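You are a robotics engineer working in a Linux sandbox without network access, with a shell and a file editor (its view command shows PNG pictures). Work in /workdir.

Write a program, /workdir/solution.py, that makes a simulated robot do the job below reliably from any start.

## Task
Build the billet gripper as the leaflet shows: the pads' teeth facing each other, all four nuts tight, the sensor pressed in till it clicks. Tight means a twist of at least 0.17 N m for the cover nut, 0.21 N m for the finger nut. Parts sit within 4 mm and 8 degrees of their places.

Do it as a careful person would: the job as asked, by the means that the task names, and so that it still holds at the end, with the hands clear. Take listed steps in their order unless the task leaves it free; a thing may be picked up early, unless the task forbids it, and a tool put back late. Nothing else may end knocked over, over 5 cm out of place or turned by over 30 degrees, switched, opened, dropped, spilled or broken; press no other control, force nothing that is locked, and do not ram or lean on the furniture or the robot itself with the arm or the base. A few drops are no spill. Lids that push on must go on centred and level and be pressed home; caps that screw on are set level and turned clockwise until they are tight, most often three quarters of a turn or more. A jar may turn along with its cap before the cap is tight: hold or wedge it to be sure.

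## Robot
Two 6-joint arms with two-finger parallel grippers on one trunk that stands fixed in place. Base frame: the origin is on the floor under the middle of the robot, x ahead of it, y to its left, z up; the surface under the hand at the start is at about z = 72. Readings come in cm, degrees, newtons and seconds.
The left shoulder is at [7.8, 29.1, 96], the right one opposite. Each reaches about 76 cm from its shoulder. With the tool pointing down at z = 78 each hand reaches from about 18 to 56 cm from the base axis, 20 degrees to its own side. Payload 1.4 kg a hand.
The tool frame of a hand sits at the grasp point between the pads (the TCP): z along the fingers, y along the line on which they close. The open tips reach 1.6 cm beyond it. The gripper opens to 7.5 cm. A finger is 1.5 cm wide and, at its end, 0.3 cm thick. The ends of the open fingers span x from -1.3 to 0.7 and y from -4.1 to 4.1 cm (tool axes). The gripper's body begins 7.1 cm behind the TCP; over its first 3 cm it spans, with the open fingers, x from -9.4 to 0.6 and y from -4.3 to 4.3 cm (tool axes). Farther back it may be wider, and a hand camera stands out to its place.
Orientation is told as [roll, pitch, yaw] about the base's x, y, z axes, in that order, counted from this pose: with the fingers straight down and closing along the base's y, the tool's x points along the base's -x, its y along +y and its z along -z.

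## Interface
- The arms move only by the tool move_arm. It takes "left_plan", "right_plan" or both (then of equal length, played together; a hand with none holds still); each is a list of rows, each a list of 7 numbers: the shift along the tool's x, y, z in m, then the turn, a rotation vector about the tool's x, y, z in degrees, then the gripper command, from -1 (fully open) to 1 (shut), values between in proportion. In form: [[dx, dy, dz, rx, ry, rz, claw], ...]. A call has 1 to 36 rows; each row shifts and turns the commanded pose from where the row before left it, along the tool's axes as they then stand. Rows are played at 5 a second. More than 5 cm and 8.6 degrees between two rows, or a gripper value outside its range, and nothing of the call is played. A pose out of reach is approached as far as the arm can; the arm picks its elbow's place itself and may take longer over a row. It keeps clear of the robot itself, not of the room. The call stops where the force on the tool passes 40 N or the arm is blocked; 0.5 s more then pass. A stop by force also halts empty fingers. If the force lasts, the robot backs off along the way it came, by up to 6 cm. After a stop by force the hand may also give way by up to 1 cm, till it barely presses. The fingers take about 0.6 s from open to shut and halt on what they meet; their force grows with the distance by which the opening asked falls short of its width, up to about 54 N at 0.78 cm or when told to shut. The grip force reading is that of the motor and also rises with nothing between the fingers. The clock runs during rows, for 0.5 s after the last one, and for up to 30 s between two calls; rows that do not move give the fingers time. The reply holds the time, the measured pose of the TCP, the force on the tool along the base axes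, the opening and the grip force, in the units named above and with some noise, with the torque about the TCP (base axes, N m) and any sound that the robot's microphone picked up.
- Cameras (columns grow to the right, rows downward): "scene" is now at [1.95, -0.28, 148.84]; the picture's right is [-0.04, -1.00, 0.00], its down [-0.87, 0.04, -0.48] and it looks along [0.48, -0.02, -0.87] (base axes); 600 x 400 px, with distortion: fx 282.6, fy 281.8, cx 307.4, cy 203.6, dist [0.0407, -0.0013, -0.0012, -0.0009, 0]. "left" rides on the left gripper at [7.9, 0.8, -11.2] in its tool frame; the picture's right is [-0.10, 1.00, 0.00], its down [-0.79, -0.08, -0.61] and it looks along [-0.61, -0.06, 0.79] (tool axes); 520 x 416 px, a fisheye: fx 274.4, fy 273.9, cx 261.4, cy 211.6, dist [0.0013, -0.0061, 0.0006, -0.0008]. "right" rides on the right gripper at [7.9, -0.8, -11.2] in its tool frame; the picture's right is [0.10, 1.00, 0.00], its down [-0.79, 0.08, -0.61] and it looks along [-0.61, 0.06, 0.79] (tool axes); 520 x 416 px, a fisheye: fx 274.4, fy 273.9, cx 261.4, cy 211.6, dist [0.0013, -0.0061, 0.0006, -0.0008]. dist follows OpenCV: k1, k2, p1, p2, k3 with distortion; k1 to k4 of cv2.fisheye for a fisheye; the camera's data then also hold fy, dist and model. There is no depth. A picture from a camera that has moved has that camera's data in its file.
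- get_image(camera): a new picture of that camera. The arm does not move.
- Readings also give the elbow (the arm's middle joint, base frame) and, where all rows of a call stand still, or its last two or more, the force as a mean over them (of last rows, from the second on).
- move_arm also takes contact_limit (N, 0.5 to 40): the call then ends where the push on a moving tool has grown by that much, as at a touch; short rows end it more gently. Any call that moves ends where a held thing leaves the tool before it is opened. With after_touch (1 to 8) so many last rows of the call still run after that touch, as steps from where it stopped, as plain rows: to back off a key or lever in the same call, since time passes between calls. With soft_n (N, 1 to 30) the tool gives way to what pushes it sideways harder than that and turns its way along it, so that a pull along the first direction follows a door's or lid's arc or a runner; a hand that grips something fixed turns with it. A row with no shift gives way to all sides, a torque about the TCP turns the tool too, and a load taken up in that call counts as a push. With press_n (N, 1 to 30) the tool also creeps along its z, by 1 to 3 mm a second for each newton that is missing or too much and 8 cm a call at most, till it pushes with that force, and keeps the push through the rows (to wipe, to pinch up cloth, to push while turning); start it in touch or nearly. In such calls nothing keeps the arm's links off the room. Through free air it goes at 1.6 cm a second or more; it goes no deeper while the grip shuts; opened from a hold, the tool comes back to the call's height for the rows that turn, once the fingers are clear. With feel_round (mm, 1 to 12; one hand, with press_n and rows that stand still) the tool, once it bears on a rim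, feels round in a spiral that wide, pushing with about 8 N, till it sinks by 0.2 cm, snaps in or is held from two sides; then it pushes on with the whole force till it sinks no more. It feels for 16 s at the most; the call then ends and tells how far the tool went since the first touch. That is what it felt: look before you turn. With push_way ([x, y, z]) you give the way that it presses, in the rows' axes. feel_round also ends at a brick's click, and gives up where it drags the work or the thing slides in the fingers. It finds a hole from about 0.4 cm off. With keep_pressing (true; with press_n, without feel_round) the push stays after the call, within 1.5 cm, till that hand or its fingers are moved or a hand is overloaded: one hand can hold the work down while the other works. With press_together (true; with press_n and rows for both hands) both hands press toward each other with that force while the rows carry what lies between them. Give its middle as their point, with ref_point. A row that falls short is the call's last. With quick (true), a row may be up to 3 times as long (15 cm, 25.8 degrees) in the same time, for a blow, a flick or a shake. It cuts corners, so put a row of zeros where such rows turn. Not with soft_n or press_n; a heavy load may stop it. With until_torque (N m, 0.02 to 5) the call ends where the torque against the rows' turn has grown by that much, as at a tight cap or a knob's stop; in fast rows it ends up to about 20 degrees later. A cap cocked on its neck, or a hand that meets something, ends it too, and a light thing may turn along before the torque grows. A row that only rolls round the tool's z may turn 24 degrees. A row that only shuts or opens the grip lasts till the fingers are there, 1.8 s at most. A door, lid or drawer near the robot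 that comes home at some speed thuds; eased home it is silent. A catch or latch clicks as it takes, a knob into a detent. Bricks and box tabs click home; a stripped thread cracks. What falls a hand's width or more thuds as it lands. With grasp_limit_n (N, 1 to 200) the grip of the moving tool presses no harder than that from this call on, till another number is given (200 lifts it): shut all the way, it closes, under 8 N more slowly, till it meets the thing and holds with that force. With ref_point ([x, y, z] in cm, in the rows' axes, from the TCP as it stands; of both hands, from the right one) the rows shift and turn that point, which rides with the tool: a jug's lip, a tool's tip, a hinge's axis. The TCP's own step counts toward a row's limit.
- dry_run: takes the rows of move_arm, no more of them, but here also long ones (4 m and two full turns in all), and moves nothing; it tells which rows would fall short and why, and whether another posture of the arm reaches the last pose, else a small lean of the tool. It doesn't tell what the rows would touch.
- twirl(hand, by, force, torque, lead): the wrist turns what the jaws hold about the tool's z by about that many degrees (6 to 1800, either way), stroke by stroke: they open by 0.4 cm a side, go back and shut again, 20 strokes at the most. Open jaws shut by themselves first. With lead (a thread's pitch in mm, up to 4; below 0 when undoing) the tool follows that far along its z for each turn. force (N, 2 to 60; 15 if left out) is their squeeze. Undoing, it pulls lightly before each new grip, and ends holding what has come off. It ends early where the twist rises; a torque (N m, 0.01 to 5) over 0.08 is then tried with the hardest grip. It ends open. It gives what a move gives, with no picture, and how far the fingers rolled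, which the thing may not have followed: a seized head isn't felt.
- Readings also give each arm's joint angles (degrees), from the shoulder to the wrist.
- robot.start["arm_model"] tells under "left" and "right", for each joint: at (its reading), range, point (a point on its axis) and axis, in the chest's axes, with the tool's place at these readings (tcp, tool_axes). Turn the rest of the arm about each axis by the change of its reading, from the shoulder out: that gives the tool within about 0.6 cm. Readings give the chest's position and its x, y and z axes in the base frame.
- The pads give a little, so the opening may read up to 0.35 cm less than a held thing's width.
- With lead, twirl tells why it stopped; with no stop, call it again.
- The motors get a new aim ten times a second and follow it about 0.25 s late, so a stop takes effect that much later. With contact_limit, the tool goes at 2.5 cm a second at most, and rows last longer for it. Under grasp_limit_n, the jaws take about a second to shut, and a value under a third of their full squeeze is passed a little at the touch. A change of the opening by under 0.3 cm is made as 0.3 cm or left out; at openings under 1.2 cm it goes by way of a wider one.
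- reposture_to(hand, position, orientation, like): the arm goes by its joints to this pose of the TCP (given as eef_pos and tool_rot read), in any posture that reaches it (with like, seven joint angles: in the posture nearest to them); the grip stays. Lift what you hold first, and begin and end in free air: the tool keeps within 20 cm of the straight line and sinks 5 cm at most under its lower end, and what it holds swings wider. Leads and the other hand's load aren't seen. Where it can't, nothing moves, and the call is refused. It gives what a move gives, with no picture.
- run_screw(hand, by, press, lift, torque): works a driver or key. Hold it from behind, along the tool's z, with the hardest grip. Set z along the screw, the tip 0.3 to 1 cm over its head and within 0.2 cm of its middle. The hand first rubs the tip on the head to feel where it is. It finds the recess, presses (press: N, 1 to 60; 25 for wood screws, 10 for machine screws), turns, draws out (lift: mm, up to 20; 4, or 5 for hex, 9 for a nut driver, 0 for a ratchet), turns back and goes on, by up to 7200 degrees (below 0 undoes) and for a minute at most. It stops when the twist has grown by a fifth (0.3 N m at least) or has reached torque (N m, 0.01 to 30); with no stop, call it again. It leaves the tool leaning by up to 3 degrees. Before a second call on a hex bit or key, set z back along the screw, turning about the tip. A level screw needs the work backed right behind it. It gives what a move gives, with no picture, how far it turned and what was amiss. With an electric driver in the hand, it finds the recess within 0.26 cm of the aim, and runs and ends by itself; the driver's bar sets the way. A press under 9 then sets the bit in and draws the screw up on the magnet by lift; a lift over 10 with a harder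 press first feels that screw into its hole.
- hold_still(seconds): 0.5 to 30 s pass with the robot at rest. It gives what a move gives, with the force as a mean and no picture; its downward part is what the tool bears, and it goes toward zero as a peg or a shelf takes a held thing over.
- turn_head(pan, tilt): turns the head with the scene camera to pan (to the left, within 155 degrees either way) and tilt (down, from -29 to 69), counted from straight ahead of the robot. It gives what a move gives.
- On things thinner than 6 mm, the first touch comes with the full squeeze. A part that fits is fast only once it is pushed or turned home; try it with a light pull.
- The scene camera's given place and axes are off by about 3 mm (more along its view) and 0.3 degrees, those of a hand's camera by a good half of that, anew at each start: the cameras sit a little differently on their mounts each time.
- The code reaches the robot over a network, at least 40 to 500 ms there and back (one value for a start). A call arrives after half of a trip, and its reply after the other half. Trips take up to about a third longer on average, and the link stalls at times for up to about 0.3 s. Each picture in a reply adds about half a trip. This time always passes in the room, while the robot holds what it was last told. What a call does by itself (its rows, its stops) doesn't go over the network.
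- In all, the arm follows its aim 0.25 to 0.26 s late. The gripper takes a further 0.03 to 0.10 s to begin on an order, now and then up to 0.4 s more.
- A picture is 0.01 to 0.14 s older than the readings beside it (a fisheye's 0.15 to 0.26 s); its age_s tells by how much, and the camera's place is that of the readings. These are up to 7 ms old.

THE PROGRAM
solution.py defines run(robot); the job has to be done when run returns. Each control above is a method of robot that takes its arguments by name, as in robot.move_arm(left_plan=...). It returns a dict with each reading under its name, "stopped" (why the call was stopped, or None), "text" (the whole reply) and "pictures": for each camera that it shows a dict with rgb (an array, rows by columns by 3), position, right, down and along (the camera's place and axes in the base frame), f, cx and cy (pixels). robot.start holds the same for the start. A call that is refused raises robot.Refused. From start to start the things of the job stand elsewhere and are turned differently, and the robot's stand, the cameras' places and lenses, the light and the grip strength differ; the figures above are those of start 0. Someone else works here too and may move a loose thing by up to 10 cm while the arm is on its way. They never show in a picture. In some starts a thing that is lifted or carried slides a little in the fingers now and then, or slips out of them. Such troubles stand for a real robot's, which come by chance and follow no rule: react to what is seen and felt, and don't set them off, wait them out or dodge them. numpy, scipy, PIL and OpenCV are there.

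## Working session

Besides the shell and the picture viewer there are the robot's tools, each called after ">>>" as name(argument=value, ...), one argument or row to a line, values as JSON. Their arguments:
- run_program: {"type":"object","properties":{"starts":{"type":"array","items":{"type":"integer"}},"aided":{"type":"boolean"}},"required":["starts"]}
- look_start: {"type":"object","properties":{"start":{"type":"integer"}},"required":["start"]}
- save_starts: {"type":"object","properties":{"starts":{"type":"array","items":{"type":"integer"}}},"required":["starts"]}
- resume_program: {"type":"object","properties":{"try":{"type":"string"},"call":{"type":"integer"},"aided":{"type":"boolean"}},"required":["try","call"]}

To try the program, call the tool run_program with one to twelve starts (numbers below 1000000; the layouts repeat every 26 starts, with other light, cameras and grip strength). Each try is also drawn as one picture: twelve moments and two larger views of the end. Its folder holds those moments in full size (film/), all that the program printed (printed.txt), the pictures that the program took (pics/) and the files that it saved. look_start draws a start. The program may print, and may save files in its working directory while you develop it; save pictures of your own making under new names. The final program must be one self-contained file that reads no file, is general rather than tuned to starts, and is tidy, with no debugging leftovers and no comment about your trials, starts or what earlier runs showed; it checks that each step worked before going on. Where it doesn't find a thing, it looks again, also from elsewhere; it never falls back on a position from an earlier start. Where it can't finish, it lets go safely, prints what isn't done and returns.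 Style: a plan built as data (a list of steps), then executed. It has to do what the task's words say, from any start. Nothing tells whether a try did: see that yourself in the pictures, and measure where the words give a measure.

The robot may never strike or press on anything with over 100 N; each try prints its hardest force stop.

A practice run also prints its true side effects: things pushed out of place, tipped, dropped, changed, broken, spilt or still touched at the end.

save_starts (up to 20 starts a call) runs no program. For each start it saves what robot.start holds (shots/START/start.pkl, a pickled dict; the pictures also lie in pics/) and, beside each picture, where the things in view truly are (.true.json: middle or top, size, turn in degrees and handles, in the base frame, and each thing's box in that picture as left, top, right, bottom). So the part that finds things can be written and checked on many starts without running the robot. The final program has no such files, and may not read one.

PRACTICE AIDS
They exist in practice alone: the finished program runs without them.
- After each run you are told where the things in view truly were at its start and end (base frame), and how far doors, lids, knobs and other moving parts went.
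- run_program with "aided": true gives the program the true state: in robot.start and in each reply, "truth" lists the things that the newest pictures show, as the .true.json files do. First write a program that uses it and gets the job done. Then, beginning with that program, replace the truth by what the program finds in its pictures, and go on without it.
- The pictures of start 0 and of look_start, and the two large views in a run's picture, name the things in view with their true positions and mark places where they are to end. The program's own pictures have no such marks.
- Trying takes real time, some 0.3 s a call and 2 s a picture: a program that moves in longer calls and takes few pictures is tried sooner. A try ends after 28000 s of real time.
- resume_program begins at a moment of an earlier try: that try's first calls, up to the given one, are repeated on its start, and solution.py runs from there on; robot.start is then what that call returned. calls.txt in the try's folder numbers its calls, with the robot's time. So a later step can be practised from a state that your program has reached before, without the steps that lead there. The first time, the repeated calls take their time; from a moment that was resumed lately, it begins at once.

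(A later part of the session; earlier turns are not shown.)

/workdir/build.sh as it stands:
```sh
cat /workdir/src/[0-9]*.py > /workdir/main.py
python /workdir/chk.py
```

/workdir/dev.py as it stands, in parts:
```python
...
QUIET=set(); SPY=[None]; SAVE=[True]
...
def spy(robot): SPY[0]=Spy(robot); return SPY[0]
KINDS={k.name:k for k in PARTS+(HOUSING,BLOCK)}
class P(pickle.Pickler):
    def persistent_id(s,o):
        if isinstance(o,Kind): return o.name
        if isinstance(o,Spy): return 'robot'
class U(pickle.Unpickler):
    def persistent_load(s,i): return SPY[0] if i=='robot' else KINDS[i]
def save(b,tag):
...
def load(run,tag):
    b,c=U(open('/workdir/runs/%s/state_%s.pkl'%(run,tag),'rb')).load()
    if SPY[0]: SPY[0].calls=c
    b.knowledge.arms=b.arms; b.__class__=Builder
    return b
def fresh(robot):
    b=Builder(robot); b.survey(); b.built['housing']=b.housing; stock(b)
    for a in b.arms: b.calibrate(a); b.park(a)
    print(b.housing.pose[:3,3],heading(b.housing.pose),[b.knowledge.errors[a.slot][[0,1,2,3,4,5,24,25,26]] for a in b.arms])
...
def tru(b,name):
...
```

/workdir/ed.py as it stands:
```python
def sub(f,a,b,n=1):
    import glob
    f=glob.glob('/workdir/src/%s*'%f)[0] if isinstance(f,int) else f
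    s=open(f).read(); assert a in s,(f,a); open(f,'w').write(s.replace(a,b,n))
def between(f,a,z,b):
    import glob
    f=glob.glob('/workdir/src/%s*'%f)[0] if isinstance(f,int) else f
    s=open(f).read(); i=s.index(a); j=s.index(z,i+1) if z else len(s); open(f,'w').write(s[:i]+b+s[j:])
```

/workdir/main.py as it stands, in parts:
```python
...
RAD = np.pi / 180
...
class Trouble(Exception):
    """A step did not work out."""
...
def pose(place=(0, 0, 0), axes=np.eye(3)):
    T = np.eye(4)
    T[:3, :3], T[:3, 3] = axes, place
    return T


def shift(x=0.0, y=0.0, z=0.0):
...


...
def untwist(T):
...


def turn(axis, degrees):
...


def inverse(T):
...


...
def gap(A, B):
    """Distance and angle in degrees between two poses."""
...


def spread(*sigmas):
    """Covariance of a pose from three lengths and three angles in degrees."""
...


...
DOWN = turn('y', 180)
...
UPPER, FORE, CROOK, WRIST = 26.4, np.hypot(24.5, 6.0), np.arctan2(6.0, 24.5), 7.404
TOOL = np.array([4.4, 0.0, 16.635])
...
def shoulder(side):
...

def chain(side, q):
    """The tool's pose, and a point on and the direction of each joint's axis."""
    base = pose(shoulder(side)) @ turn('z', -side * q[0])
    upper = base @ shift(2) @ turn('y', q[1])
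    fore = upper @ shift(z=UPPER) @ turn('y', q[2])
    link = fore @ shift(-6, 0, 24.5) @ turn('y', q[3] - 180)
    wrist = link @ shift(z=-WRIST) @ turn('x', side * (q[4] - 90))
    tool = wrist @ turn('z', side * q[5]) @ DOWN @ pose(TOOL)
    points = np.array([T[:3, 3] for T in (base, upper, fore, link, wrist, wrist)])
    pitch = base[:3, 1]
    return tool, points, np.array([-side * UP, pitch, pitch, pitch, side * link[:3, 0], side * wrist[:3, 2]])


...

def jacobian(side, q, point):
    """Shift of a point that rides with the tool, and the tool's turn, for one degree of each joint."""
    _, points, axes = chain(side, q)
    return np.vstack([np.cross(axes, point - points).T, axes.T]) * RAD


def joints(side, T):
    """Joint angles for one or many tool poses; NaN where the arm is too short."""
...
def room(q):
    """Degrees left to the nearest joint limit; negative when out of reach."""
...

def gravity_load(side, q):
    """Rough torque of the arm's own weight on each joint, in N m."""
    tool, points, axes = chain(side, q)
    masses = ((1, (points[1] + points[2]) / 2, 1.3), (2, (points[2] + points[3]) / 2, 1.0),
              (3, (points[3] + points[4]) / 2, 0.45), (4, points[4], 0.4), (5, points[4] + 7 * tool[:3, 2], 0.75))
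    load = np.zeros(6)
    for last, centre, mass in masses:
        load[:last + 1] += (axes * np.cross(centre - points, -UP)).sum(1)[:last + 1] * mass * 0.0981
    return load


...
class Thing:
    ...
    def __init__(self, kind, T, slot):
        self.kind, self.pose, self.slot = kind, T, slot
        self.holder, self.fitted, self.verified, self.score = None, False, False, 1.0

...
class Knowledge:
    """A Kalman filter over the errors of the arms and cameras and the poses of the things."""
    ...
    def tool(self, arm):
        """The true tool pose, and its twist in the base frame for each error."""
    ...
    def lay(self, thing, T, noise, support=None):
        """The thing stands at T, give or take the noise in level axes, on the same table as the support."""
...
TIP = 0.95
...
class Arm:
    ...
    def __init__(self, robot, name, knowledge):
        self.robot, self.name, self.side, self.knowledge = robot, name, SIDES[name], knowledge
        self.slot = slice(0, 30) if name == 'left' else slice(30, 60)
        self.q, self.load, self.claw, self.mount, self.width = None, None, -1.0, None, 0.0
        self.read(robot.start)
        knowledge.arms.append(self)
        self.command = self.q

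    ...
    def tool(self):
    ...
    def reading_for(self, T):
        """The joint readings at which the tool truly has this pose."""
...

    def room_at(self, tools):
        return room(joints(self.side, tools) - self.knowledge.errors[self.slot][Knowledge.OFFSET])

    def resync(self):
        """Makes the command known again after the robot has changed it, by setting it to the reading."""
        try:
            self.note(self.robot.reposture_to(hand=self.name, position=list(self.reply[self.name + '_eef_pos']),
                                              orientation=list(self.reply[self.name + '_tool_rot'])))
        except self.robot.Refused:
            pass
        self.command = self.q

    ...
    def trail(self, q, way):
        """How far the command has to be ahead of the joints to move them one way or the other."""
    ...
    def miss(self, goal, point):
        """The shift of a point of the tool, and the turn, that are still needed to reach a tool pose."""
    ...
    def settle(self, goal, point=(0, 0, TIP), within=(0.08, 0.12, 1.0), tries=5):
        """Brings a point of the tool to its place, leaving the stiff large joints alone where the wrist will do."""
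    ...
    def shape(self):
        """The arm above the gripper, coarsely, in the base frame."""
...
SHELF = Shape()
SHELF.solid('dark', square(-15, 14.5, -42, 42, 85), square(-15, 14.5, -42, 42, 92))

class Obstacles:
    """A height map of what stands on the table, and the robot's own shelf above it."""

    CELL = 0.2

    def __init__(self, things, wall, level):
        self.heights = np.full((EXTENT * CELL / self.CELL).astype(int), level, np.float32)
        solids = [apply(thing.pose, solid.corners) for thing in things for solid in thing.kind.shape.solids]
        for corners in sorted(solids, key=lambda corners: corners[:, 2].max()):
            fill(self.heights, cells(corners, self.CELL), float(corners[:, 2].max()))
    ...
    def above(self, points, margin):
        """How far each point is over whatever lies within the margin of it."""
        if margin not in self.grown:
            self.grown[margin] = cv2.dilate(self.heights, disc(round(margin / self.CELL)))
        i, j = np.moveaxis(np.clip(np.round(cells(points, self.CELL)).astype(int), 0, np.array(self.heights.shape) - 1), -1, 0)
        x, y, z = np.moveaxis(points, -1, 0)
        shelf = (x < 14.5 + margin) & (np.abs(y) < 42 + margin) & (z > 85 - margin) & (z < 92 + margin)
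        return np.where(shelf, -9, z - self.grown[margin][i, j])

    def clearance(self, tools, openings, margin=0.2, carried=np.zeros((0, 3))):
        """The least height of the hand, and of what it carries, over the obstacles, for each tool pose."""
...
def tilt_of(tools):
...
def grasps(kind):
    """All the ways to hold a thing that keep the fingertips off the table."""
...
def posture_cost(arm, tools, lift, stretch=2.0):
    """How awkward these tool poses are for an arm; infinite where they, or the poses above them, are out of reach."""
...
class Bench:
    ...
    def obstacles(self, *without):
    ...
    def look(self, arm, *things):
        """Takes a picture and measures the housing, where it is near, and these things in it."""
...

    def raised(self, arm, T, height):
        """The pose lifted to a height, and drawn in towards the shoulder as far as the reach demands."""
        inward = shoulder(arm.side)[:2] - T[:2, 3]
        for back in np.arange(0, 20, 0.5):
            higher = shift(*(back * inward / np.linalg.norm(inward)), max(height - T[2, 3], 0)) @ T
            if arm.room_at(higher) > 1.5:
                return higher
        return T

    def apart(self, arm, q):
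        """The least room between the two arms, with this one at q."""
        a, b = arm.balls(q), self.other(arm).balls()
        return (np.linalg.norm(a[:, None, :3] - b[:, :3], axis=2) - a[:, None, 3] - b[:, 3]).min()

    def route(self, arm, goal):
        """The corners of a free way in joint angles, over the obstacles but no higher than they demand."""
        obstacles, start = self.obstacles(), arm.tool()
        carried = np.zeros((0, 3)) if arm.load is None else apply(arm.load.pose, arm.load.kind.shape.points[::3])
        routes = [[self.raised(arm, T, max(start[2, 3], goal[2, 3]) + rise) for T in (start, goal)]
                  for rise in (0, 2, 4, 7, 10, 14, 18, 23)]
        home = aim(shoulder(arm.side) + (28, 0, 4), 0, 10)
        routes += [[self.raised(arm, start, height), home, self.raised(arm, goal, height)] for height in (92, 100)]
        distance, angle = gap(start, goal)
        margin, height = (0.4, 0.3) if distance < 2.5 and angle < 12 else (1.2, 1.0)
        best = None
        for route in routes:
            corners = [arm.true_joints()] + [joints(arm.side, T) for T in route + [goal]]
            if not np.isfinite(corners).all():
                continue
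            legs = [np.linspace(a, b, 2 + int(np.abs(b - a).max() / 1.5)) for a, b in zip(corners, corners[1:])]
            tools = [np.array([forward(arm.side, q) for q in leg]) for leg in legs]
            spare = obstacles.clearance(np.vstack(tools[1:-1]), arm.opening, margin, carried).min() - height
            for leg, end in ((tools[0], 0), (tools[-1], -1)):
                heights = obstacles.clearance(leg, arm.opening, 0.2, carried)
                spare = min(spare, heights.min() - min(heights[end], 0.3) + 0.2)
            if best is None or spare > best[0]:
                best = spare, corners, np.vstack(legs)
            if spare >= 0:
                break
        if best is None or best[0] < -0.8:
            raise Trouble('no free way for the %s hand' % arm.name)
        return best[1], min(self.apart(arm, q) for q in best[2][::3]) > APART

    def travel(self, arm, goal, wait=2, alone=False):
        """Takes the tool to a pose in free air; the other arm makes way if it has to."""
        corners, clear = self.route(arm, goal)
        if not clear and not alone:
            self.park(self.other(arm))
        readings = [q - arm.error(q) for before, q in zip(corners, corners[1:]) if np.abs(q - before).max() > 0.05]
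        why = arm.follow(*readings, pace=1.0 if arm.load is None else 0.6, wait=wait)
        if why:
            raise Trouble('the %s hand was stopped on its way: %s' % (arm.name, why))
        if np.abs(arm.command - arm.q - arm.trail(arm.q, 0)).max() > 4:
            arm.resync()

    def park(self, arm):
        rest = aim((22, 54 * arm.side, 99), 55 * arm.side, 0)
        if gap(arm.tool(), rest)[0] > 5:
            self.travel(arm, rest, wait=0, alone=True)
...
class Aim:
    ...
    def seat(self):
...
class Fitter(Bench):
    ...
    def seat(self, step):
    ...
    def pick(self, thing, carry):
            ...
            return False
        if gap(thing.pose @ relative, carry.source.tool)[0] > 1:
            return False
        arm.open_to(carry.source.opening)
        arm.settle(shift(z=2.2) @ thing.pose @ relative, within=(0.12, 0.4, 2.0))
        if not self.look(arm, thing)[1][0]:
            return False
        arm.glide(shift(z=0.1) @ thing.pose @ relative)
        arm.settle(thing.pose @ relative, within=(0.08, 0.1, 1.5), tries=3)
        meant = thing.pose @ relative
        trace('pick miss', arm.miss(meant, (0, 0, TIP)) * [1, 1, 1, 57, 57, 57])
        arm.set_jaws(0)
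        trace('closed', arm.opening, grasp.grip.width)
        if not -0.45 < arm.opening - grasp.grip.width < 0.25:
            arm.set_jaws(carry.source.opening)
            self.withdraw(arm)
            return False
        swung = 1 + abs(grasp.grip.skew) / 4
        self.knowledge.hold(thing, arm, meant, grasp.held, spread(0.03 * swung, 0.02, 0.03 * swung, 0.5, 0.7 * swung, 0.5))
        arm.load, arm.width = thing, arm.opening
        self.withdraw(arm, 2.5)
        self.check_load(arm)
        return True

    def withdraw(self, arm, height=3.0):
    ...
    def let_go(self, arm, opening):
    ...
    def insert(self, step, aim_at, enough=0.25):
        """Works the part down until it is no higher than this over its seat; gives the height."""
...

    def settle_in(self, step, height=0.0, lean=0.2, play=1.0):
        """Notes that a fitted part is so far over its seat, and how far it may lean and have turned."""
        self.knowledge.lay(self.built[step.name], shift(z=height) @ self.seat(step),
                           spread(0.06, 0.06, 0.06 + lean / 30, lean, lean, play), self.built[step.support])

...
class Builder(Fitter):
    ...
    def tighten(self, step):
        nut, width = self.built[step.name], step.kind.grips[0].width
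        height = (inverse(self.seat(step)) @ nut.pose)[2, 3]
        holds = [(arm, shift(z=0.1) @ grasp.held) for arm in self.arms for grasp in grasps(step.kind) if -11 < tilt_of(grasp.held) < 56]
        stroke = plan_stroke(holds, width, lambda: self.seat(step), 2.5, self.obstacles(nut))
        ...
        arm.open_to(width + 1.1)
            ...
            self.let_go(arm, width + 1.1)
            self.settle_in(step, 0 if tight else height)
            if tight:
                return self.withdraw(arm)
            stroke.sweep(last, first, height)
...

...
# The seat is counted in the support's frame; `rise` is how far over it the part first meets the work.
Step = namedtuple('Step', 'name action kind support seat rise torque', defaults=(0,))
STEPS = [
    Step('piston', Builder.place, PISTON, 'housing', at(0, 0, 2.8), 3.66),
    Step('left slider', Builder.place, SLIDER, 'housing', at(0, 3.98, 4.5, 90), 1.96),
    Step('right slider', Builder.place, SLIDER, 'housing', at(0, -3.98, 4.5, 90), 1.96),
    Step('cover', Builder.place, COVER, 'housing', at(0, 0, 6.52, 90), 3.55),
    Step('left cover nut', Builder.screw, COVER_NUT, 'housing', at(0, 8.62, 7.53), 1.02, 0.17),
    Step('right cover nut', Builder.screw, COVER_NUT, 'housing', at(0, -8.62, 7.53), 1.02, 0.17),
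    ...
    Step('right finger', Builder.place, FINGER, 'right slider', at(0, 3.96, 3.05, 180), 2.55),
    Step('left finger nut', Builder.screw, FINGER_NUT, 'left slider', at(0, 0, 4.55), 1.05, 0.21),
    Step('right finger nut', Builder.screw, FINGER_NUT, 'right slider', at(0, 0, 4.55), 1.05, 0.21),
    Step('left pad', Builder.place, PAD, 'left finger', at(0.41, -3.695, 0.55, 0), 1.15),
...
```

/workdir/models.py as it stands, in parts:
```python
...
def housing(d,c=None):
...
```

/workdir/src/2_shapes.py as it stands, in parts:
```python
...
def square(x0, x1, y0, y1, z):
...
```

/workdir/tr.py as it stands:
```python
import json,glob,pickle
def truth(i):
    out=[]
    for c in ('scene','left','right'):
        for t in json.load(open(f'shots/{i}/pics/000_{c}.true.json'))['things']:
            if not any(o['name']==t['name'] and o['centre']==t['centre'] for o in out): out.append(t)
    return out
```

```bash
cd /workdir && cat t14.py; cat t7.py; cat chk.py; ls shots/0; cat shots/0/pics/*scene*.true.json | head -80
```

```text
from dev import *
from scipy.optimize import minimize
free,edge=pickle.load(open('dry.pkl','rb'))
free=free[::2]
def pts(T,H): return H[None]@np.swapaxes(T[:,:3,:3],1,2)+T[:,None,:3,3]
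def sdf(d): return np.linalg.norm(np.maximum(d,0),axis=-1)+np.minimum(d.max(-1),0)
def model(T,p,parts=False):
    H=np.array([(x,s*y,z) for x,y,z in [(.7,4.1,1.6),(-.5,4.1,1.6),(-4,4.7,-1.5),(.7,4.7,-2),(.7,6.2,-5.5),(-4,6.2,-5.5),(-9,6.2,-6.3),(.7,p[9],-9.5),(-9.4,p[9],-9.5),(-9.4,0,-9.5),(-4.4,3.6,-15),(-8,0,-15),(-.8,0,-15),(4,1,-11.5)] for s in(1,-1)]+[(x,y-.8,z) for x,z in ((8.8,-10.3),(p[7],p[8]),(8.4,-13.6)) for y in (-p[10],p[10])])
    P=pts(T,H); x,y,z=np.moveaxis(P,-1,0)
    a=sdf(np.stack([x-p[0],np.abs(y)-p[1],np.maximum(z-p[3],p[2]-z)],-1))
    b=sdf(np.stack([np.hypot(x-p[4],np.abs(y)-30)-p[5],np.maximum(z-p[6],80-z)],-1))
    c=sdf(np.stack([np.hypot(x,y)-p[11],80-z],-1))
    r=np.stack([a.min(1),b.min(1),c.min(1)],-1)
    return r if parts else r.min(1)
def loss(p):
    e=model(edge,p)-1.1; f=model(free,p)-1.1
    return np.log(1+(e/.5)**2).sum()+np.log(1+(np.minimum(f,0)/.5)**2).sum()+.1*np.sum((p-p0)**2)
p0=np.array([14.5,42,78,85,6,5,103,10.1,-12.3,5,1.7,2.])
r=minimize(loss,p0,method='Powell',options=dict(maxiter=4,xtol=.05,ftol=1e-3)); p=r.x; print(p,r.fun)
m=model(edge,p); bins=np.arange(-1,8,.5); print(bins); print(np.histogram(m,bins)[0]); print(np.histogram(model(free,p),bins)[0])
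for i in np.where(m>2.2)[0][:40]: print(model(edge[i:i+1],p,1)[0].round(1),edge[i,:3,3].round(0),'tilt %.0f'%tilt_of(edge[i]),joints(-1,edge[i]).round(0),apply(edge[i],(7.9,-.8,-11.2)).round(0))
import pickle,sys,json,time
from main import *
from tr import truth
NM={'wedge piston':PISTON,'cover plate':COVER,'jaw slider':SLIDER,'gripper finger':FINGER,'toothed pad':PAD,'cover nut':COVER_NUT,'finger nut':FINGER_NUT,'jaw sensor':SENSOR}
H=pickle.load(open('H.pkl','rb'))
def at(x,y,z,a): return shift(x,y,z)@turn('z',a)
SEATS=[(PISTON,at(0,0,2.6,0),4.4)]+[(SLIDER,at(0,g*3.95,4.45,90),2.4) for g in(1,-1)]+[(COVER,at(0,0,6.46,90),4)]+[(COVER_NUT,at(0,g*8.62,7.46,0),1.5) for g in(1,-1)]+[(FINGER,at(-3.96,g*3.95,7.5,-90),3) for g in(1,-1)]+[(FINGER_NUT,at(0,g*3.95,9,0),1.5) for g in(1,-1)]+[(PAD,at(-7.655,g*3.54,8.05,-90*g),1.6) for g in(1,-1)]+[(SENSOR,at(-4.09,-8.22,4.08,0),2.2)]
class R: pass
for i in map(int,sys.argv[1:]):
    r=R(); r.start=pickle.load(open(f'shots/{i}/start.pkl','rb')); K=Knowledge(); arms=[Arm(r,n,K) for n in SIDES]
    h=H[i].copy(); h[2,3]=72; K.add(HOUSING,h); K.add(BLOCK,h@shift(-4.3,-33)); t0=time.time()
    for t in truth(i):
        if t['name'] in NM: k=NM[t['name']]; K.add(k,at(*t['centre'][:2],72,t['yaw']-90*(k is SENSOR))@k.rests[0])
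    out=[]
    for k,S,rise in SEATS:
        c=[t for t in K.things if t.kind is k and not t.fitted]
        if not c: out.append(k.name+' unseen'); K.add(k,h@S).fitted=True; continue
        t=c[0]; ob=Obstacles([o for o in K.things if o is not t],[],72)
        p=plan_carry(k,t.pose,h@S,rise,[],arms,ob)
        if p is None or p.cost>7:
            sp=[apply(h,(x,y,0)) for x in(-14,-22) for y in(-24,-12,0,12,24)]+[apply(h,(0,y,0)) for y in(-24,24)]
            rel=[at(*s,a)@k.rests[0] for s in sp for a in (range(0,k.period(k.rests[0]),20) or [0])]
            p=plan_carry(k,t.pose,h@S,rise,rel,arms,ob)
        if p is None:
            a=[site_costs(k,[t.pose],a,grasps(k),ob,3)[0].min() for a in arms]; b=[site_costs(k,[h@S],a,grasps(k),ob,rise+.5)[0].min() for a in arms]
            o2=Obstacles([o for o in K.things if o.fitted or o.kind in(HOUSING,BLOCK)],[],72); c=[site_costs(k,[t.pose],a,grasps(k),o2,2.5)[0].min() for a in arms]; out.append('**%s NONE src %.1f (alone %.1f) seat %.1f at %s r%.0f yaw%.0f rel%s**'%(k.name,min(a),min(c),min(b),t.centre()[:2].round(),min(np.hypot(*(t.centre()-shoulder(g))[:2]) for g in(1,-1)),np.arctan2(*t.pose[1::-1,2*(k is SENSOR)])/RAD,apply(inverse(h),t.centre())[:2].round()))
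        elif p.cost>6: out.append('%s%s%s%.0f/%.0f'%(k.name[0]+k.name[-1],p.arm.name[0].upper(),'' if p.final else '~',tilt_of(p.source.tool),p.cost)+('(g%.1f)'%p.grasp.grip.cost if p.grasp.grip.cost>1.9 else ''))
        t.pose=h@S; t.fitted=True
    print(i,' '.join(out),'%.0fs'%(time.time()-t0))
import ast,sys,builtins
src=open('/workdir/main.py').read(); t=ast.parse(src)
names=set(dir(builtins))
for n in ast.walk(t):
    if isinstance(n,(ast.FunctionDef,ast.ClassDef)): names.add(n.name)
    if isinstance(n,ast.Name) and isinstance(n.ctx,ast.Store): names.add(n.id)
    if isinstance(n,ast.arg): names.add(n.arg)
    if isinstance(n,ast.alias): names.add(n.asname or n.name)
    if isinstance(n,ast.ExceptHandler) and n.name: names.add(n.name)
attrs={n.attr for n in ast.walk(t) if isinstance(n,ast.Attribute) and isinstance(n.ctx,ast.Store)}|names
for n in ast.walk(t):
    if isinstance(n,ast.Name) and n.id not in names: print('undefined',n.id,n.lineno)
    if isinstance(n,ast.Attribute) and isinstance(n.value,ast.Name) and n.value.id in('self','arm','thing','bench') and n.attr not in attrs: print('attr?',n.value.id,n.attr,n.lineno)
pics
start.pkl
{"time_s": 0.0, "things": [{"name": "wedge piston", "centre": [43.3, 30.2, 75.4], "size": [2.5, 2.5, 6.8], "yaw": 148.0, "tilt": 0, "foot_top_z": [72.0, 78.8]}, {"name": "cover plate", "centre": [57.0, 30.2, 72.5], "size": [20.0, 5.6, 1.0], "yaw": -58.0, "tilt": 0, "foot_top_z": [72.0, 73.0], "box": [172, 176, 181, 190]}, {"name": "jaw slider", "centre": [47.1, -27.3, 74.8], "size": [4.9, 2.5, 5.6], "yaw": -29.0, "tilt": 0, "foot_top_z": [72.0, 77.6], "box": [380, 182, 395, 200]}, {"name": "gripper finger", "centre": [39.0, 17.6, 72.8], "size": [2.8, 11.1, 1.7], "yaw": 94.0, "tilt": 0, "foot_top_z": [72.0, 73.7], "box": [236, 208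, 247, 240]}, {"name": "toothed pad", "centre": [33.6, -4.4, 72.8], "size": [3.0, 3.4, 1.6], "yaw": -162.0, "tilt": 0, "foot_top_z": [72.0, 73.6], "box": [310, 227, 324, 241]}, {"name": "jaw slider", "centre": [72.5, -29.4, 74.8], "size": [4.9, 2.5, 5.6], "yaw": -133.0, "tilt": 0, "foot_top_z": [72.0, 77.6], "box": [372, 119, 389, 136]}, {"name": "gripper finger", "centre": [40.1, 24.7, 72.8], "size": [2.8, 11.1, 1.7], "yaw": -99.0, "tilt": 0, "foot_top_z": [72.0, 73.7], "box": [208, 200, 227, 237]}, {"name": "toothed pad", "centre": [56.7, -36.6, 72.8], "size": [3.0, 3.4, 1.6], "yaw": -154.0, "tilt": 0, "foot_top_z": [72.0, 73.6], "box": [402, 159, 417, 171]}, {"name": "cover nut", "centre": [62.9, -18.6, 72.7], "size": [2.4, 2.4, 1.4], "yaw": 8.0, "tilt": 0, "foot_top_z": [72.0, 73.4], "box": [349, 149, 357, 156]}, {"name": "finger nut", "centre": [29.8, -33.5, 72.7], "size": [3.2, 3.2, 1.5], "yaw": 145.0, "tilt": 0, "foot_top_z": [72.0, 73.5], "box": [414, 237, 427, 249]}, {"name": "cover nut", "centre": [34.5, 11.5, 72.7], "size": [2.4, 2.4, 1.4], "yaw": -35.0, "tilt": 0, "foot_top_z": [72.0, 73.4], "box": [257, 229, 265, 238]}, {"name": "finger nut", "centre": [35.8, -32.0, 72.7], "size": [3.2, 3.2, 1.5], "yaw": 116.0, "tilt": 0, "foot_top_z": [72.0, 73.5], "box": [405, 218, 417, 229]}, {"name": "jaw sensor", "centre": [28.8, -19.5, 72.8], "size": [1.7, 1.7, 5.1], "yaw": -141.0, "tilt": 94, "foot_top_z": [71.8, 73.8], "box": [364, 241, 379, 255]}, {"name": "short billet", "centre": [39.8, -57.5, 73.6], "size": [3.3, 7.0, 3.3], "yaw": -87.0, "tilt": 0, "foot_top_z": [72.0, 75.3], "box": [482, 194, 508, 220]}, {"name": "short billet", "centre": [39.8, -66.0, 73.6], "size": [3.3, 7.0, 3.3], "yaw": -94.0, "tilt": 0, "foot_top_z": [72.0, 75.3], "box": [515, 193, 537, 218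]}, {"name": "short billet", "centre": [52.8, -57.5, 73.6], "size": [3.3, 7.0, 3.3], "yaw": 88.0, "tilt": 0, "foot_top_z": [72.0, 75.3], "box": [469, 158, 491, 183]}]}
```

View /workdir/start0/pics/000_scene.png

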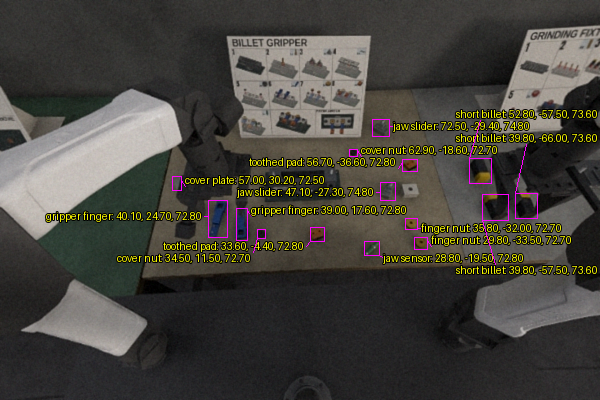

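```bash
cd /workdir && cat > e1.py <<'EOF'
from ed import *
sub(1,'''    T = np.eye(4)
    T[i, i], T[i, j], T[j, i], T[j, j] = c, -s, s, c
    return T''','''    T = np.zeros((*np.shape(c), 4, 4)) + np.eye(4)
    T[..., i, i], T[..., i, j], T[..., j, i], T[..., j, j] = c, -s, s, c
    return T''')
between(1,'def chain(side, q):','def jacobian','''def frames(side, q):
    """The frame after each joint, for one or many sets of joint angles."""
    q = np.moveaxis(q, -1, 0)
    base = pose(shoulder(side)) @ turn('z', -side * q[0])
    upper = base @ shift(2) @ turn('y', q[1])
    fore = upper @ shift(z=UPPER) @ turn('y', q[2])
    link = fore @ shift(-6, 0, 24.5) @ turn('y', q[3] - 180)
    wrist = link @ shift(z=-WRIST) @ turn('x', side * (q[4] - 90))
    return base, upper, fore, link, wrist, wrist @ turn('z', side * q[5])


def forward(side, q):
    return frames(side, q)[-1] @ DOWN @ pose(TOOL)


def chain(side, q):
    """The tool's pose, and a point on and the direction of each joint's axis."""
    all_frames = np.array(frames(side, q))
    signs = np.array([-side, 1, 1, 1, side, side])[:, None]
    return all_frames[-1] @ DOWN @ pose(TOOL), all_frames[:, :3, 3], signs * all_frames[range(6), :3, [2, 1, 1, 1, 0, 2]]


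''')
sub(1,'''def gravity_load''','''HULL = np.array([(x, k * y, z) for k in (1, -1) for x, y, z in (
    (0.7, 4.1, 1.6), (-0.5, 4.1, 1.6), (-4, 4.7, -1.5), (0.7, 4.7, -2), (0.7, 6.2, -5.5), (-4, 6.2, -5.5), (-9, 6.2, -6.3),
    (0.7, 2.4, -9.5), (-9.4, 2.4, -9.5), (-4.4, 3.6, -15), (-8, 0, -15), (-0.8, 0, -15), (4, 1, -11.5),
    (8.8, 1.5, -10.3), (10, 1.5, -12.1), (8.4, 1.5, -13.6))])


def from_body(tools):
    """The distance of a hand from the robot's shelf and shoulders, for one or many tool poses."""
    x, y, z = np.moveaxis(tools[..., :3, :3] @ HULL.T + tools[..., :3, 3:], -2, 0)
    shelf = np.array([x - 14.9, np.abs(y) - 42.8, np.abs(z - 82.1) - 3])
    column = np.array([np.hypot(x - 6.2, np.abs(y) - 30) - 4.4, np.abs(z - 89.6) - 9.7])
    return np.min([np.linalg.norm(np.maximum(d, 0), axis=0) + np.minimum(d.max(0), 0) for d in (shelf, column)], (0, -1))


def gravity_load''')
between(4,'    def room_at(self, tools):','    def resync','''    def room_at(self, tools):
        """Roughly how many degrees the joints are from a limit, from the robot's body or from a posture that failed."""
        q = joints(self.side, tools) - self.knowledge.errors[self.slot][Knowledge.OFFSET]
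        distance = np.minimum(from_body(forward(self.side, q)) - 1.6, from_body(tools) - 0.6)
        return np.fmin.reduce([room(q), 4 * distance, *(np.abs(q - barred).max(-1) - 8 for barred in self.barred)])

''')
sub(4,"self.q, self.load, self.claw, self.mount, self.width = None, None, -1.0, None, 0.0","self.q, self.load, self.claw, self.mount, self.width, self.barred = None, None, -1.0, None, 0.0, []")
sub(5,"square(-15, 14.5, -42, 42, 85), square(-15, 14.5, -42, 42, 92))","square(-15, 14.9, -42.8, 42.8, 79), square(-15, 14.9, -42.8, 42.8, 85))")
sub(5,'''"""A height map of what stands on the table, and the robot's own shelf above it."""''','''"""A height map of what stands on the table."""''')
sub(5,'''        x, y, z = np.moveaxis(points, -1, 0)
        shelf = (x < 14.5 + margin) & (np.abs(y) < 42 + margin) & (z > 85 - margin) & (z < 92 + margin)
        return np.where(shelf, -9, z - self.grown[margin][i, j])''','''        return points[..., 2] - self.grown[margin][i, j]''')
between(6,'    def raised(self','    def apart','''    def raised(self, arm, T, height):
        """The pose lifted to a height, and moved towards or from the shoulder as far as the reach demands."""
        inward = shoulder(arm.side)[:2] - T[:2, 3]
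        options = np.array([shift(*(back * inward / np.linalg.norm(inward)), max(height - T[2, 3], 0)) @ T
                            for back in sorted(np.arange(-12, 20, 0.5), key=abs)])
        return next(iter(options[arm.room_at(options) > 1.5]), T)

''')
sub(6,"tools = [np.array([forward(arm.side, q) for q in leg]) for leg in legs]","tools = [forward(arm.side, leg) for leg in legs]")
sub(6,'''            for leg, end in ((tools[0], 0)''','''            free = arm.room_at(np.vstack(tools))
            spare = min(spare, (free.min() - min(free[0], free[-1], 1.5) + 0.5) / 2)
            for leg, end in ((tools[0], 0)''')
EOF
python e1.py && sh build.sh && sed -i 's/^SEATS=.*/SEATS=[(PISTON,at(0,0,2.8,0),3.66)]+[(SLIDER,at(0,g*3.95,4.5,90),1.96) for g in(1,-1)]+[(COVER,at(0,0,6.52,90),3.55)]+[(COVER_NUT,at(0,g*8.62,7.53,0),1.02) for g in(1,-1)]+[(FINGER,at(-3.96,g*3.95,7.55,-90),2.55) for g in(1,-1)]+[(FINGER_NUT,at(0,g*3.95,9.05,0),1.05) for g in(1,-1)]+[(PAD,at(-7.655,g*3.54,8.1,-90*g),1.15) for g in(1,-1)]+[(SENSOR,at(-4.09,-8.22,4.08,0),1.76)]/' t7.py && (python t7.py $(seq 0 12) > /tmp/a.txt & python t7.py $(seq 13 25) > /tmp/b.txt; wait; cat /tmp/a.txt /tmp/b.txt)
```

```text
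0 srR~50/8(g2.0) srL~19/12 19s
1 crL~40/13(g6.0) srL~19/11 17s
2 srR-24/9 18s
3 srR~65/11(g2.0) crL45/7 frL~40/9 srL~49/18(g4.2) 20s
4 crL~10/10 frL~40/11(g4.0) pdR~20/7(g3.5) pdR~45/6 srR-24/7 23s
5 srR~50/6 srL~4/18(g4.2) 13s
6 srL~45/7(g2.0) **sensor NONE src inf (alone inf) seat 4.1 at [ 76. -16.] r71 yaw-107 rel[ 25. -24.]** 13s
7 pdR~40/8(g3.5) srR-24/8 16s
8 srL60/6 crL~30/15(g6.0) ctR~50/6 srR-24/10 9s
9 srL~45/7(g2.0) crL45/7 frL~35/11(g4.0) srR-19/9 25s
10 crR~50/8 pdR~-20/7 srR~16/11 13s
11 srR-24/9 20s
12 srR~51/18(g3.2) 9s
13 srR-24/9 15s
14 srL-24/13 15s
15 srR~65/10(g2.0) **finger nut NONE src inf (alone inf) seat 0.0 at [58.  8.] r57 yaw38 rel[ 7. -6.]** srL~24/13 14s
16 crR~50/8(g2.0) frL~45/6 srR~9/12 9s
17 srR~24/12 4s
18 **cover NONE src 0.2 (alone 0.2) seat 5.6 at [54. 31.] r48 yaw45 rel[-7. 32.]** **finger nut NONE src inf (alone inf) seat 0.6 at [54. -2.] r55 yaw55 rel[-7. -1.]** srR~21/12 16s
19 srR~9/14 14s
20 srL~45/9(g2.0) **pad NONE src inf (alone inf) seat 0.1 at [43.  1.] r47 yaw-94 rel[-8. -3.]** srR-24/9 19s
21 crL50/8 frL~10/6 srR-24/8 22s
22 srR-24/9 20s
23 srR-24/10 15s
24 crL~30/12(g6.0) ctR55/8 srR~16/11 6s
25 crR50/9(g2.0) ctR~-30/10 frL~25/7 pdR~-35/12(g2.8) srL-39/8 19s
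```

```bash
cd /workdir && cat > t15.py <<'EOF'
from dev import *
b=load('025_start0','9')
for a in b.arms: a.barred=[]
step=STEPS[8]; nut=b.built[step.name]; ob=b.obstacles(nut)
headings=np.arange(180,-181,-10)
for n,t in b.built.items(): print(n,untwist(inverse(b.housing.pose)@t.pose)/[1,1,1,RAD,RAD,RAD])
for arm in b.arms:
  for g in grasps(step.kind):
    if round(tilt_of(g.held)) not in (0,10,20,30,40): continue
    held=shift(z=.1)@g.held
    tools=np.array([pose(b.seat(step)[:3,3])@turn('z',h)@held for h in headings])
    c=posture_cost(arm,tools,2.5,3.); cl=ob.clearance(tools,4.1)
    print(arm.name,round(tilt_of(held)),' '.join('%d:%.1f/%.1f'%z for z in zip(headings,c,cl) if np.isfinite(z[1])))
EOF
python t15.py
```

```text
housing [0. 0. 0. 0. 0. 0.]
piston [ -0.04   0.07   2.75  -0.03   0.   -30.  ]
left slider [-0.    4.02  4.51  0.05  0.21 89.76]
right slider [-0.02 -3.98  4.42 -0.06 -0.02 89.89]
cover [ -0.05  -0.02   6.51  -0.03  -0.04 -90.29]
left cover nut [ 0.    8.62  7.53 -0.   -0.    0.  ]
right cover nut [ 0.   -8.62  7.53 -0.    0.   -0.  ]
left finger [ -3.98   4.09   7.38   5.05  -4.7  -90.12]
right finger [ -4.    -4.     7.41   4.42  -4.62 -90.12]
left finger nut [ 0.01  4.03  9.06  0.05  0.21 89.76]
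left 0 80:5.0/0.1 -150:3.1/0.1
left 10 
left 20 40:3.7/-0.0 30:2.0/-0.0 20:1.4/0.3 10:0.9/1.9 0:0.7/1.9 -10:0.5/1.9 -20:0.4/0.3 -30:0.3/-0.0 -40:0.4/-0.0 -50:0.5/-0.0 -60:0.6/-0.0 -70:0.9/-0.0 -80:1.3/-0.0 -90:1.9/-0.0 -100:3.0/-0.0
left 30 40:2.1/-0.1 30:1.2/0.1 20:0.8/0.4 10:0.5/1.9 0:0.4/1.9 -10:0.3/1.9 -20:0.2/0.4 -30:0.2/0.1 -40:0.2/-0.1 -50:0.3/-0.1 -60:0.3/-0.1 -70:0.5/-0.1 -80:0.7/-0.1 -90:1.1/-0.1 -100:1.9/-0.1 -110:5.1/-0.1
left 40 40:2.2/-0.1 30:1.5/0.1 20:1.2/0.4 10:1.0/1.9 0:0.8/1.9 -10:0.7/1.9 -20:0.6/0.6 -30:0.5/0.1 -40:0.5/-0.1 -50:0.6/-0.1 -60:0.8/-0.1 -70:1.0/-0.1 -80:1.2/-0.1 -90:1.4/-0.1 -100:2.0/-0.1 -110:4.3/-0.1
right 0 
right 10 
right 20 50:3.1/-0.0 40:2.7/-0.0 30:2.7/-0.0 20:3.2/0.3
right 30 90:2.4/-0.1 80:1.3/-0.1 70:0.8/-0.1 60:0.5/-0.1 50:0.3/-0.1 40:0.2/-0.1 30:0.3/0.1 20:0.3/0.4 10:0.5/1.9 0:0.8/1.9 -10:1.4/1.9 -20:2.7/0.4
right 40 100:2.9/-0.1 90:1.6/-0.1 80:1.1/-0.1 70:0.9/-0.1 60:0.7/-0.1 50:0.6/-0.1 40:0.5/-0.1 30:0.5/0.1 20:0.6/0.4 10:0.7/1.9 0:0.9/1.9 -10:1.1/1.9 -20:1.7/0.6 -30:3.5/0.1
```

```bash
cd /workdir && cat > e1.py <<'EOF'
from ed import *
# falling short
sub(6,'''        if np.abs(arm.command - arm.q - arm.trail(arm.q, 0)).max() > 4:
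            arm.resync()
''','''        if np.abs(arm.command - arm.q - arm.trail(arm.q, 0)).max() > 4:
            arm.resync()
            if gap(arm.tool(), goal)[0] > 3:
                arm.bar(goal)
                raise Trouble('the %s hand falls short of its goal' % arm.name)
''')
sub(4,'''    def resync(self):''','''    def bar(self, T):
        self.barred.append(self.reading_for(T))

    def resync(self):''')
sub(7,'''        arm.settle(thing.pose @ relative, within=(0.08, 0.1, 1.5), tries=3)
        meant = thing.pose @ relative
''','''        meant = thing.pose @ relative
        if np.linalg.norm(arm.miss(meant, (0, 0, TIP))[:3]) > 1:
            arm.resync()
            arm.bar(meant)
            raise Trouble('the %s hand does not get down to the %s' % (arm.name, thing.kind.name))
        arm.settle(meant, within=(0.08, 0.1, 1.5), tries=3)
''')
# things remember their step
sub(4,"self.holder, self.fitted, self.verified, self.score = None, False, False, 1.0","self.holder, self.fitted, self.verified, self.score, self.step = None, False, False, 1.0, None")
between(7,'    def settle_in',None,'''    def settle_in(self, thing, height=0.0, lean=0.2, play=1.0):
        """Notes that a fitted part is so far over its seat, and how far it may lean and have turned."""
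        self.knowledge.lay(thing, shift(z=height) @ self.seat(thing.step),
                           spread(0.06, 0.06, 0.06 + lean / 30, lean, lean, play), self.built[thing.step.support])

    def leave(self, step, carry, height=0.0):
        arm, thing = carry.arm, carry.arm.load
        self.let_go(arm, carry.target.opening)
        thing.fitted, thing.step, self.built[step.name] = True, step, thing
        self.settle_in(thing, height, thing.kind.lean)
        self.withdraw(arm, step.rise + 0.3)
        self.look(arm, thing)
''')
sub(8,'''        holds = [(arm, shift(z=0.1) @ grasp.held)''','''        self.settle_in(self.built[step.clamps], 0, 2)
        holds = [(arm, shift(z=0.15) @ grasp.held)''')
sub(8,'''            self.settle_in(step, 0 if tight else height)
            if tight:
''','''            self.settle_in(nut, 0 if tight else height)
            if tight:
                self.settle_in(self.built[step.clamps], 0, 0.4, 2)
''')
sub(9,"'name action kind support seat rise torque', defaults=(0,))","'name action kind support seat rise clamps torque', defaults=(None, 0))")
sub(9,"1.02, 0.17)","1.02, 'cover', 0.17)",2)
sub(9,"1.05, 0.21),\n    Step('right","1.05, 'left finger', 0.21),\n    Step('right")
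sub(9,"1.05, 0.21),\n    Step('left","1.05, 'right finger', 0.21),\n    Step('left")
sub('dev.py',"    b.knowledge.arms=b.arms; b.__class__=Builder\n","""    b.knowledge.arms=b.arms; b.__class__=Builder
    for a in b.arms: a.barred=getattr(a,'barred',[])
    for s in STEPS:
        if s.name in b.built: b.built[s.name].step=s
""")
sub('dev.py',"        if isinstance(o,Spy): return 'robot'\n","        if isinstance(o,Spy): return 'robot'\n        if isinstance(o,Step): return '#'+o.name\n")
sub('dev.py',"return SPY[0] if i=='robot' else KINDS[i]","return SPY[0] if i=='robot' else next(s for s in STEPS if s.name==i[1:]) if i[0]=='#' else KINDS[i]")
EOF
python e1.py && sh build.sh && cat > solution.py <<'EOF'
import sys; sys.path.insert(0,'/workdir')
from dev import *
def run(robot):
    robot=spy(robot); b=load('025_start0','9'); QUIET.update(['housing','slider'])
    b.settle_in(b.built['left finger'],0,.4,2)
    for k in (9,10,11):
        s=STEPS[k]; s.action(b,s); tru(b,'finger'); tru(b,'slider'); tru(b,'pad'); save(b,str(k+1))
EOF
```

```text
(no output)
```

>>> resume_program(
  try="025_start0",
  call=811,
  aided=true,
)

```text
start 0: the program crashed; ended at 1623 s after 136 calls; force stops 0; side effects: none; picture: runs/029_start0/film.png
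truly, at the start (base frame, cm): wedge piston middle [43.3, 30.2, 75.4], turned 148.0 degrees; cover plate middle [57.0, 30.2, 72.5], turned -58.0 degrees; jaw slider middle [47.1, -27.3, 74.8], turned -29.0 degrees; gripper finger middle [39.0, 17.6, 72.8], turned 94.0 degrees; toothed pad middle [33.6, -4.4, 72.8], turned -162.0 degrees; jaw slider middle [72.5, -29.4, 74.8], turned -133.0 degrees; gripper finger middle [40.1, 24.7, 72.8], turned -99.0 degrees; toothed pad middle [56.7, -36.6, 72.8], turned -154.0 degrees; cover nut middle [62.9, -18.6, 72.7], turned 8.0 degrees; finger nut middle [29.8, -33.5, 72.7], turned 145.0 degrees; cover nut middle [34.5, 11.5, 72.7], turned -35.0 degrees; finger nut middle [35.8, -32.0, 72.7], turned 116.0 degrees; jaw sensor middle [28.8, -19.5, 72.8], turned -141.0 degrees; short billet middle [39.8, -57.5, 73.6], turned -87.0 degrees; short billet middle [39.8, -66.0, 73.6], turned -94.0 degrees; short billet middle [52.8, -57.5, 73.6], turned 88.0 degrees
truly, at the end (base frame, cm): wedge piston middle [50.9, -1.0, 78.2], turned 118.0 degrees; cover plate middle [50.8, -1.0, 79.1], turned -90.0 degrees; jaw slider middle [50.8, 3.1, 79.4], turned -91.0 degrees; gripper finger middle [46.8, -5.0, 80.5], turned -90.0 degrees; toothed pad middle [33.6, -4.4, 72.8], turned -162.0 degrees; jaw slider middle [50.8, -5.0, 79.4], turned -90.0 degrees; gripper finger middle [46.9, 3.3, 80.5], turned -92.0 degrees; toothed pad middle [56.7, -36.6, 72.8], turned -154.0 degrees; cover nut middle [50.8, -9.6, 80.3], turned 15.0 degrees; finger nut middle [50.8, -5.0, 81.9], turned -120.0 degrees; cover nut middle [50.8, 7.6, 80.3], turned -13.0 degrees; finger nut middle [50.8, 3.1, 81.9], turned 136.0 degrees; jaw sensor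 middle [28.8, -19.5, 72.8], turned -141.0 degrees; leaflet middle [80.4, -1.4, 85.3], turned -92.0 degrees
8]
#861 start [ 0.25 -0.1   0.19]
#863 stroke -40 6.01 3.04 0.07 [0.13, 0.1, 0.05] [-0.2   0.14  0.08]
#866 start [ 0.17 -0.04  0.09]
#868 stroke -40 5.62 3.09 0.07 [-0.03, 0.0, 0.06] [-0.15  0.06  0.04]
#871 start [ 0.24 -0.14  0.18]
#873 stroke -40 5.24 3.09 0.08 [0.15, -0.02, 0.13] [-0.22  0.12  0.14]
#876 start [ 0.25 -0.23  0.24]
#879 stroke -40 4.85 3.04 0.14 [-0.19, 0.16, 0.09] [ 0.07 -0.09 -0.21]
#882 start [ 0.21 -0.04  0.31]
#885 stroke -40 4.46 3.11 0.15 [-0.04, 0.08, 0.09] [-0.17  0.2   0.  ]
#888 start [ 0.31 -0.14  0.21]
#892 stroke -40 4.07 3.08 0.08 [-0.09, 0.03, 0.08] [-0.06  0.02 -0.47]
#895 start [ 0.19 -0.15  0.27]
#899 stroke -40 3.68 3.06 0.08 [0.0, 0.02, 0.11] [-0.05  0.07 -0.03]
#902 start [ 0.27 -0.13  0.25]
#906 stroke -40 3.29 3.11 0.11 [-0.08, 0.09, 0.14] [ 0.1  -0.12 -0.25]
#909 start [ 0.21 -0.16  0.28]
#912 stroke -40 2.9 3.08 0.07 [0.02, 0.05, 0.05] [-0.05 -0.01  0.07]
#915 start [ 0.27 -0.28  0.18]
#917 stroke -40 2.51 3.08 0.1 [-0.02, 0.0, 0.07] [-0.26  0.21  0.11]
#920 start [ 0.27 -0.14  0.17]
#922 stroke -40 2.12 3.11 0.03 [0.06, 0.08, 0.03] [-0.27  0.12  0.02]
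#925 start [ 0.24 -0.21  0.19]
#927 stroke -40 1.74 3.06 0.1 [-0.03, -0.02, 0.1] [-0.25  0.21  0.14]
#930 start [ 0.31 -0.2   0.15]
#933 stroke -40 1.35 3.09 0.23 [0.06, 0.0, 0.21] [ 0.15 -0.15  0.03]
#936 start [ 0.19 -0.13  0.28]
#939 stroke -40 0.96 3.09 0.27 [0.06, 0.05, 0.25] [-0.01 -0.02  0.07]
#942 start [ 0.21 -0.11  0.31]
   #945 move_arm: ['stopped in row 17 (right hand): the held thing left the tool; the commanded pose is now the measured one']
Traceback (most recent call last):
  File "solution.py", line 7, in run
    s=STEPS[k]; s.action(b,s); tru(b,'finger'); tru(b,'slider'); tru(b,'pad'); save(b,str(k+1))
                ~~~~~~~~^^^^^
  File "/workdir/main.py", line 1866, in screw
    self.tighten(step)
    ~~~~~~~~~~~~^^^^^^
  File "/workdir/main.py", line 1914, in tighten
    stroke.sweep(heading, heading - angle, height)
    ~~~~~~~~~~~~^^^^^^^^^^^^^^^^^^^^^^^^^^^^^^^^^^
  File "/workdir/main.py", line 1831, in sweep
    raise Trouble('the %s hand was stopped: %s' % (self.arm.name, why))
main.Trouble: the right hand was stopped: stopped in row 17 (right hand): the held thing left the tool; the commanded pose is now the measured one
```

```bash
cd /workdir && head -40 runs/029_start0/printed.txt | cut -c1-200; grep -n "" runs/029_start0/calls.txt | sed -n '940,950p' | cut -c1-250; ls runs/029_start0 runs/029_start0/film
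```

```text
#811 carry right finger nut right 0.68 final Grip(point=(0, 0, 1.05), across=0, width=3.2, cost=0, skew=0, short=0) 25.0 24.98
  #813 r sees finger nut q0.76 n75 blur 10.5 surprise 0.6
  #815 r sees finger nut q0.76 n92 blur 2.6 surprise 1.2
  #816 r sees finger nut q0.78 n92 blur 2.1 surprise 0.9
#820 pick miss [ 0.15 -0.05  0.04  0.12  0.11 -0.07]
#821 closed 3.09 3.2
  #823 r sees finger nut(held) q0.78 n69 blur 1.5 surprise 1.1
#823 stroke 25.03 [100 -45] 60
  #827 r sees finger nut(held) q0.72 n69 blur 1.2 surprise 1.0
#827 hover [-0.22 -0.37  2.05 -0.6   0.77 -0.31]
  #829 l sees finger nut(held) q0.71 n12 blur 1.0 surprise 2.2
#829 witness [-0.26 -0.42  2.13 -0.58  0.77 -0.23]
#830 lower [-0.06 -0.23  1.49 -0.32  0.27 -0.29]
  #831 r sees finger nut(held) q0.74 n69 blur 1.2 surprise 0.8
#831 own [-0.03 -0.25  1.5  -0.49  0.27 -0.31]
  #832 l sees finger nut(held) q0.74 n11 blur 0.8 surprise 1.1
#832 witness [-0.05 -0.27  1.52 -0.5   0.27 -0.32]
#837 tap [0. 0.] [ 0.02  0.05 -0.03] [-0.03  0.05 -0.06] [-0.09  0.02  0.83 -0.16  0.37 -0.06]
#839 turned [   0.25   -0.17    0.78   -0.78   -0.88 -100.52]
#840 pulled [  0.3   -0.21   0.85  -1.08  -0.84 -99.09]
  #844 r sees finger nut q0.74 n90 blur 2.4 surprise 3.7
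#844 stroke right 25.0 100 -40 0.72
  #848 r sees finger nut q0.77 n93 blur 1.9 surprise 1.8
#851 start [ 0.11 -0.09  0.03]
#853 stroke -40 6.79 3.11 -0.01 [0.01, -0.03, 0.09] [-0.1   0.14  0.1 ]
#856 start [ 0.22 -0.12  0.17]
#858 stroke -40 6.4 3.09 0.11 [-0.02, 0.0, 0.09] [-0.17  0.21  0.18]
#861 start [ 0.25 -0.1   0.19]
#863 stroke -40 6.01 3.04 0.07 [0.13, 0.1, 0.05] [-0.2   0.14  0.08]
#866 start [ 0.17 -0.04  0.09]
#868 stroke -40 5.62 3.09 0.07 [-0.03, 0.0, 0.06] [-0.15  0.06  0.04]
#871 start [ 0.24 -0.14  0.18]
#873 stroke -40 5.24 3.09 0.08 [0.15, -0.02, 0.13] [-0.22  0.12  0.14]
#876 start [ 0.25 -0.23  0.24]
#879 stroke -40 4.85 3.04 0.14 [-0.19, 0.16, 0.09] [ 0.07 -0.09 -0.21]
#882 start [ 0.21 -0.04  0.31]
#885 stroke -40 4.46 3.11 0.15 [-0.04, 0.08, 0.09] [-0.17  0.2   0.  ]
#888 start [ 0.31 -0.14  0.21]
#892 stroke -40 4.07 3.08 0.08 [-0.09, 0.03, 0.08] [-0.06  0.02 -0.47]
#895 start [ 0.19 -0.15  0.27]
940:940 1607.4 s reposture_to
941:941 1608.5 s move_arm
942:942 1613.7 s move_arm
943:943 1614.7 s move_arm
944:944 1616.2 s move_arm
945:945 1621.2 s move_arm
946:946 1622.0 s reposture_to
947:947 1622.8 s reposture_to
runs/029_start0:
calls.txt
film
film.png
follow.pkl
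m
meas.pkl
pics
play.pkl
printed.txt
solution.py

runs/029_start0/film:
00_796s.png
01_839s.png
02_931s.png
03_981s.png
04_1032s.png
05_1088s.png
06_1208s.png
07_1272s.png
08_1324s.png
09_1395s.png
10_1551s.png
11_1623s.png
```

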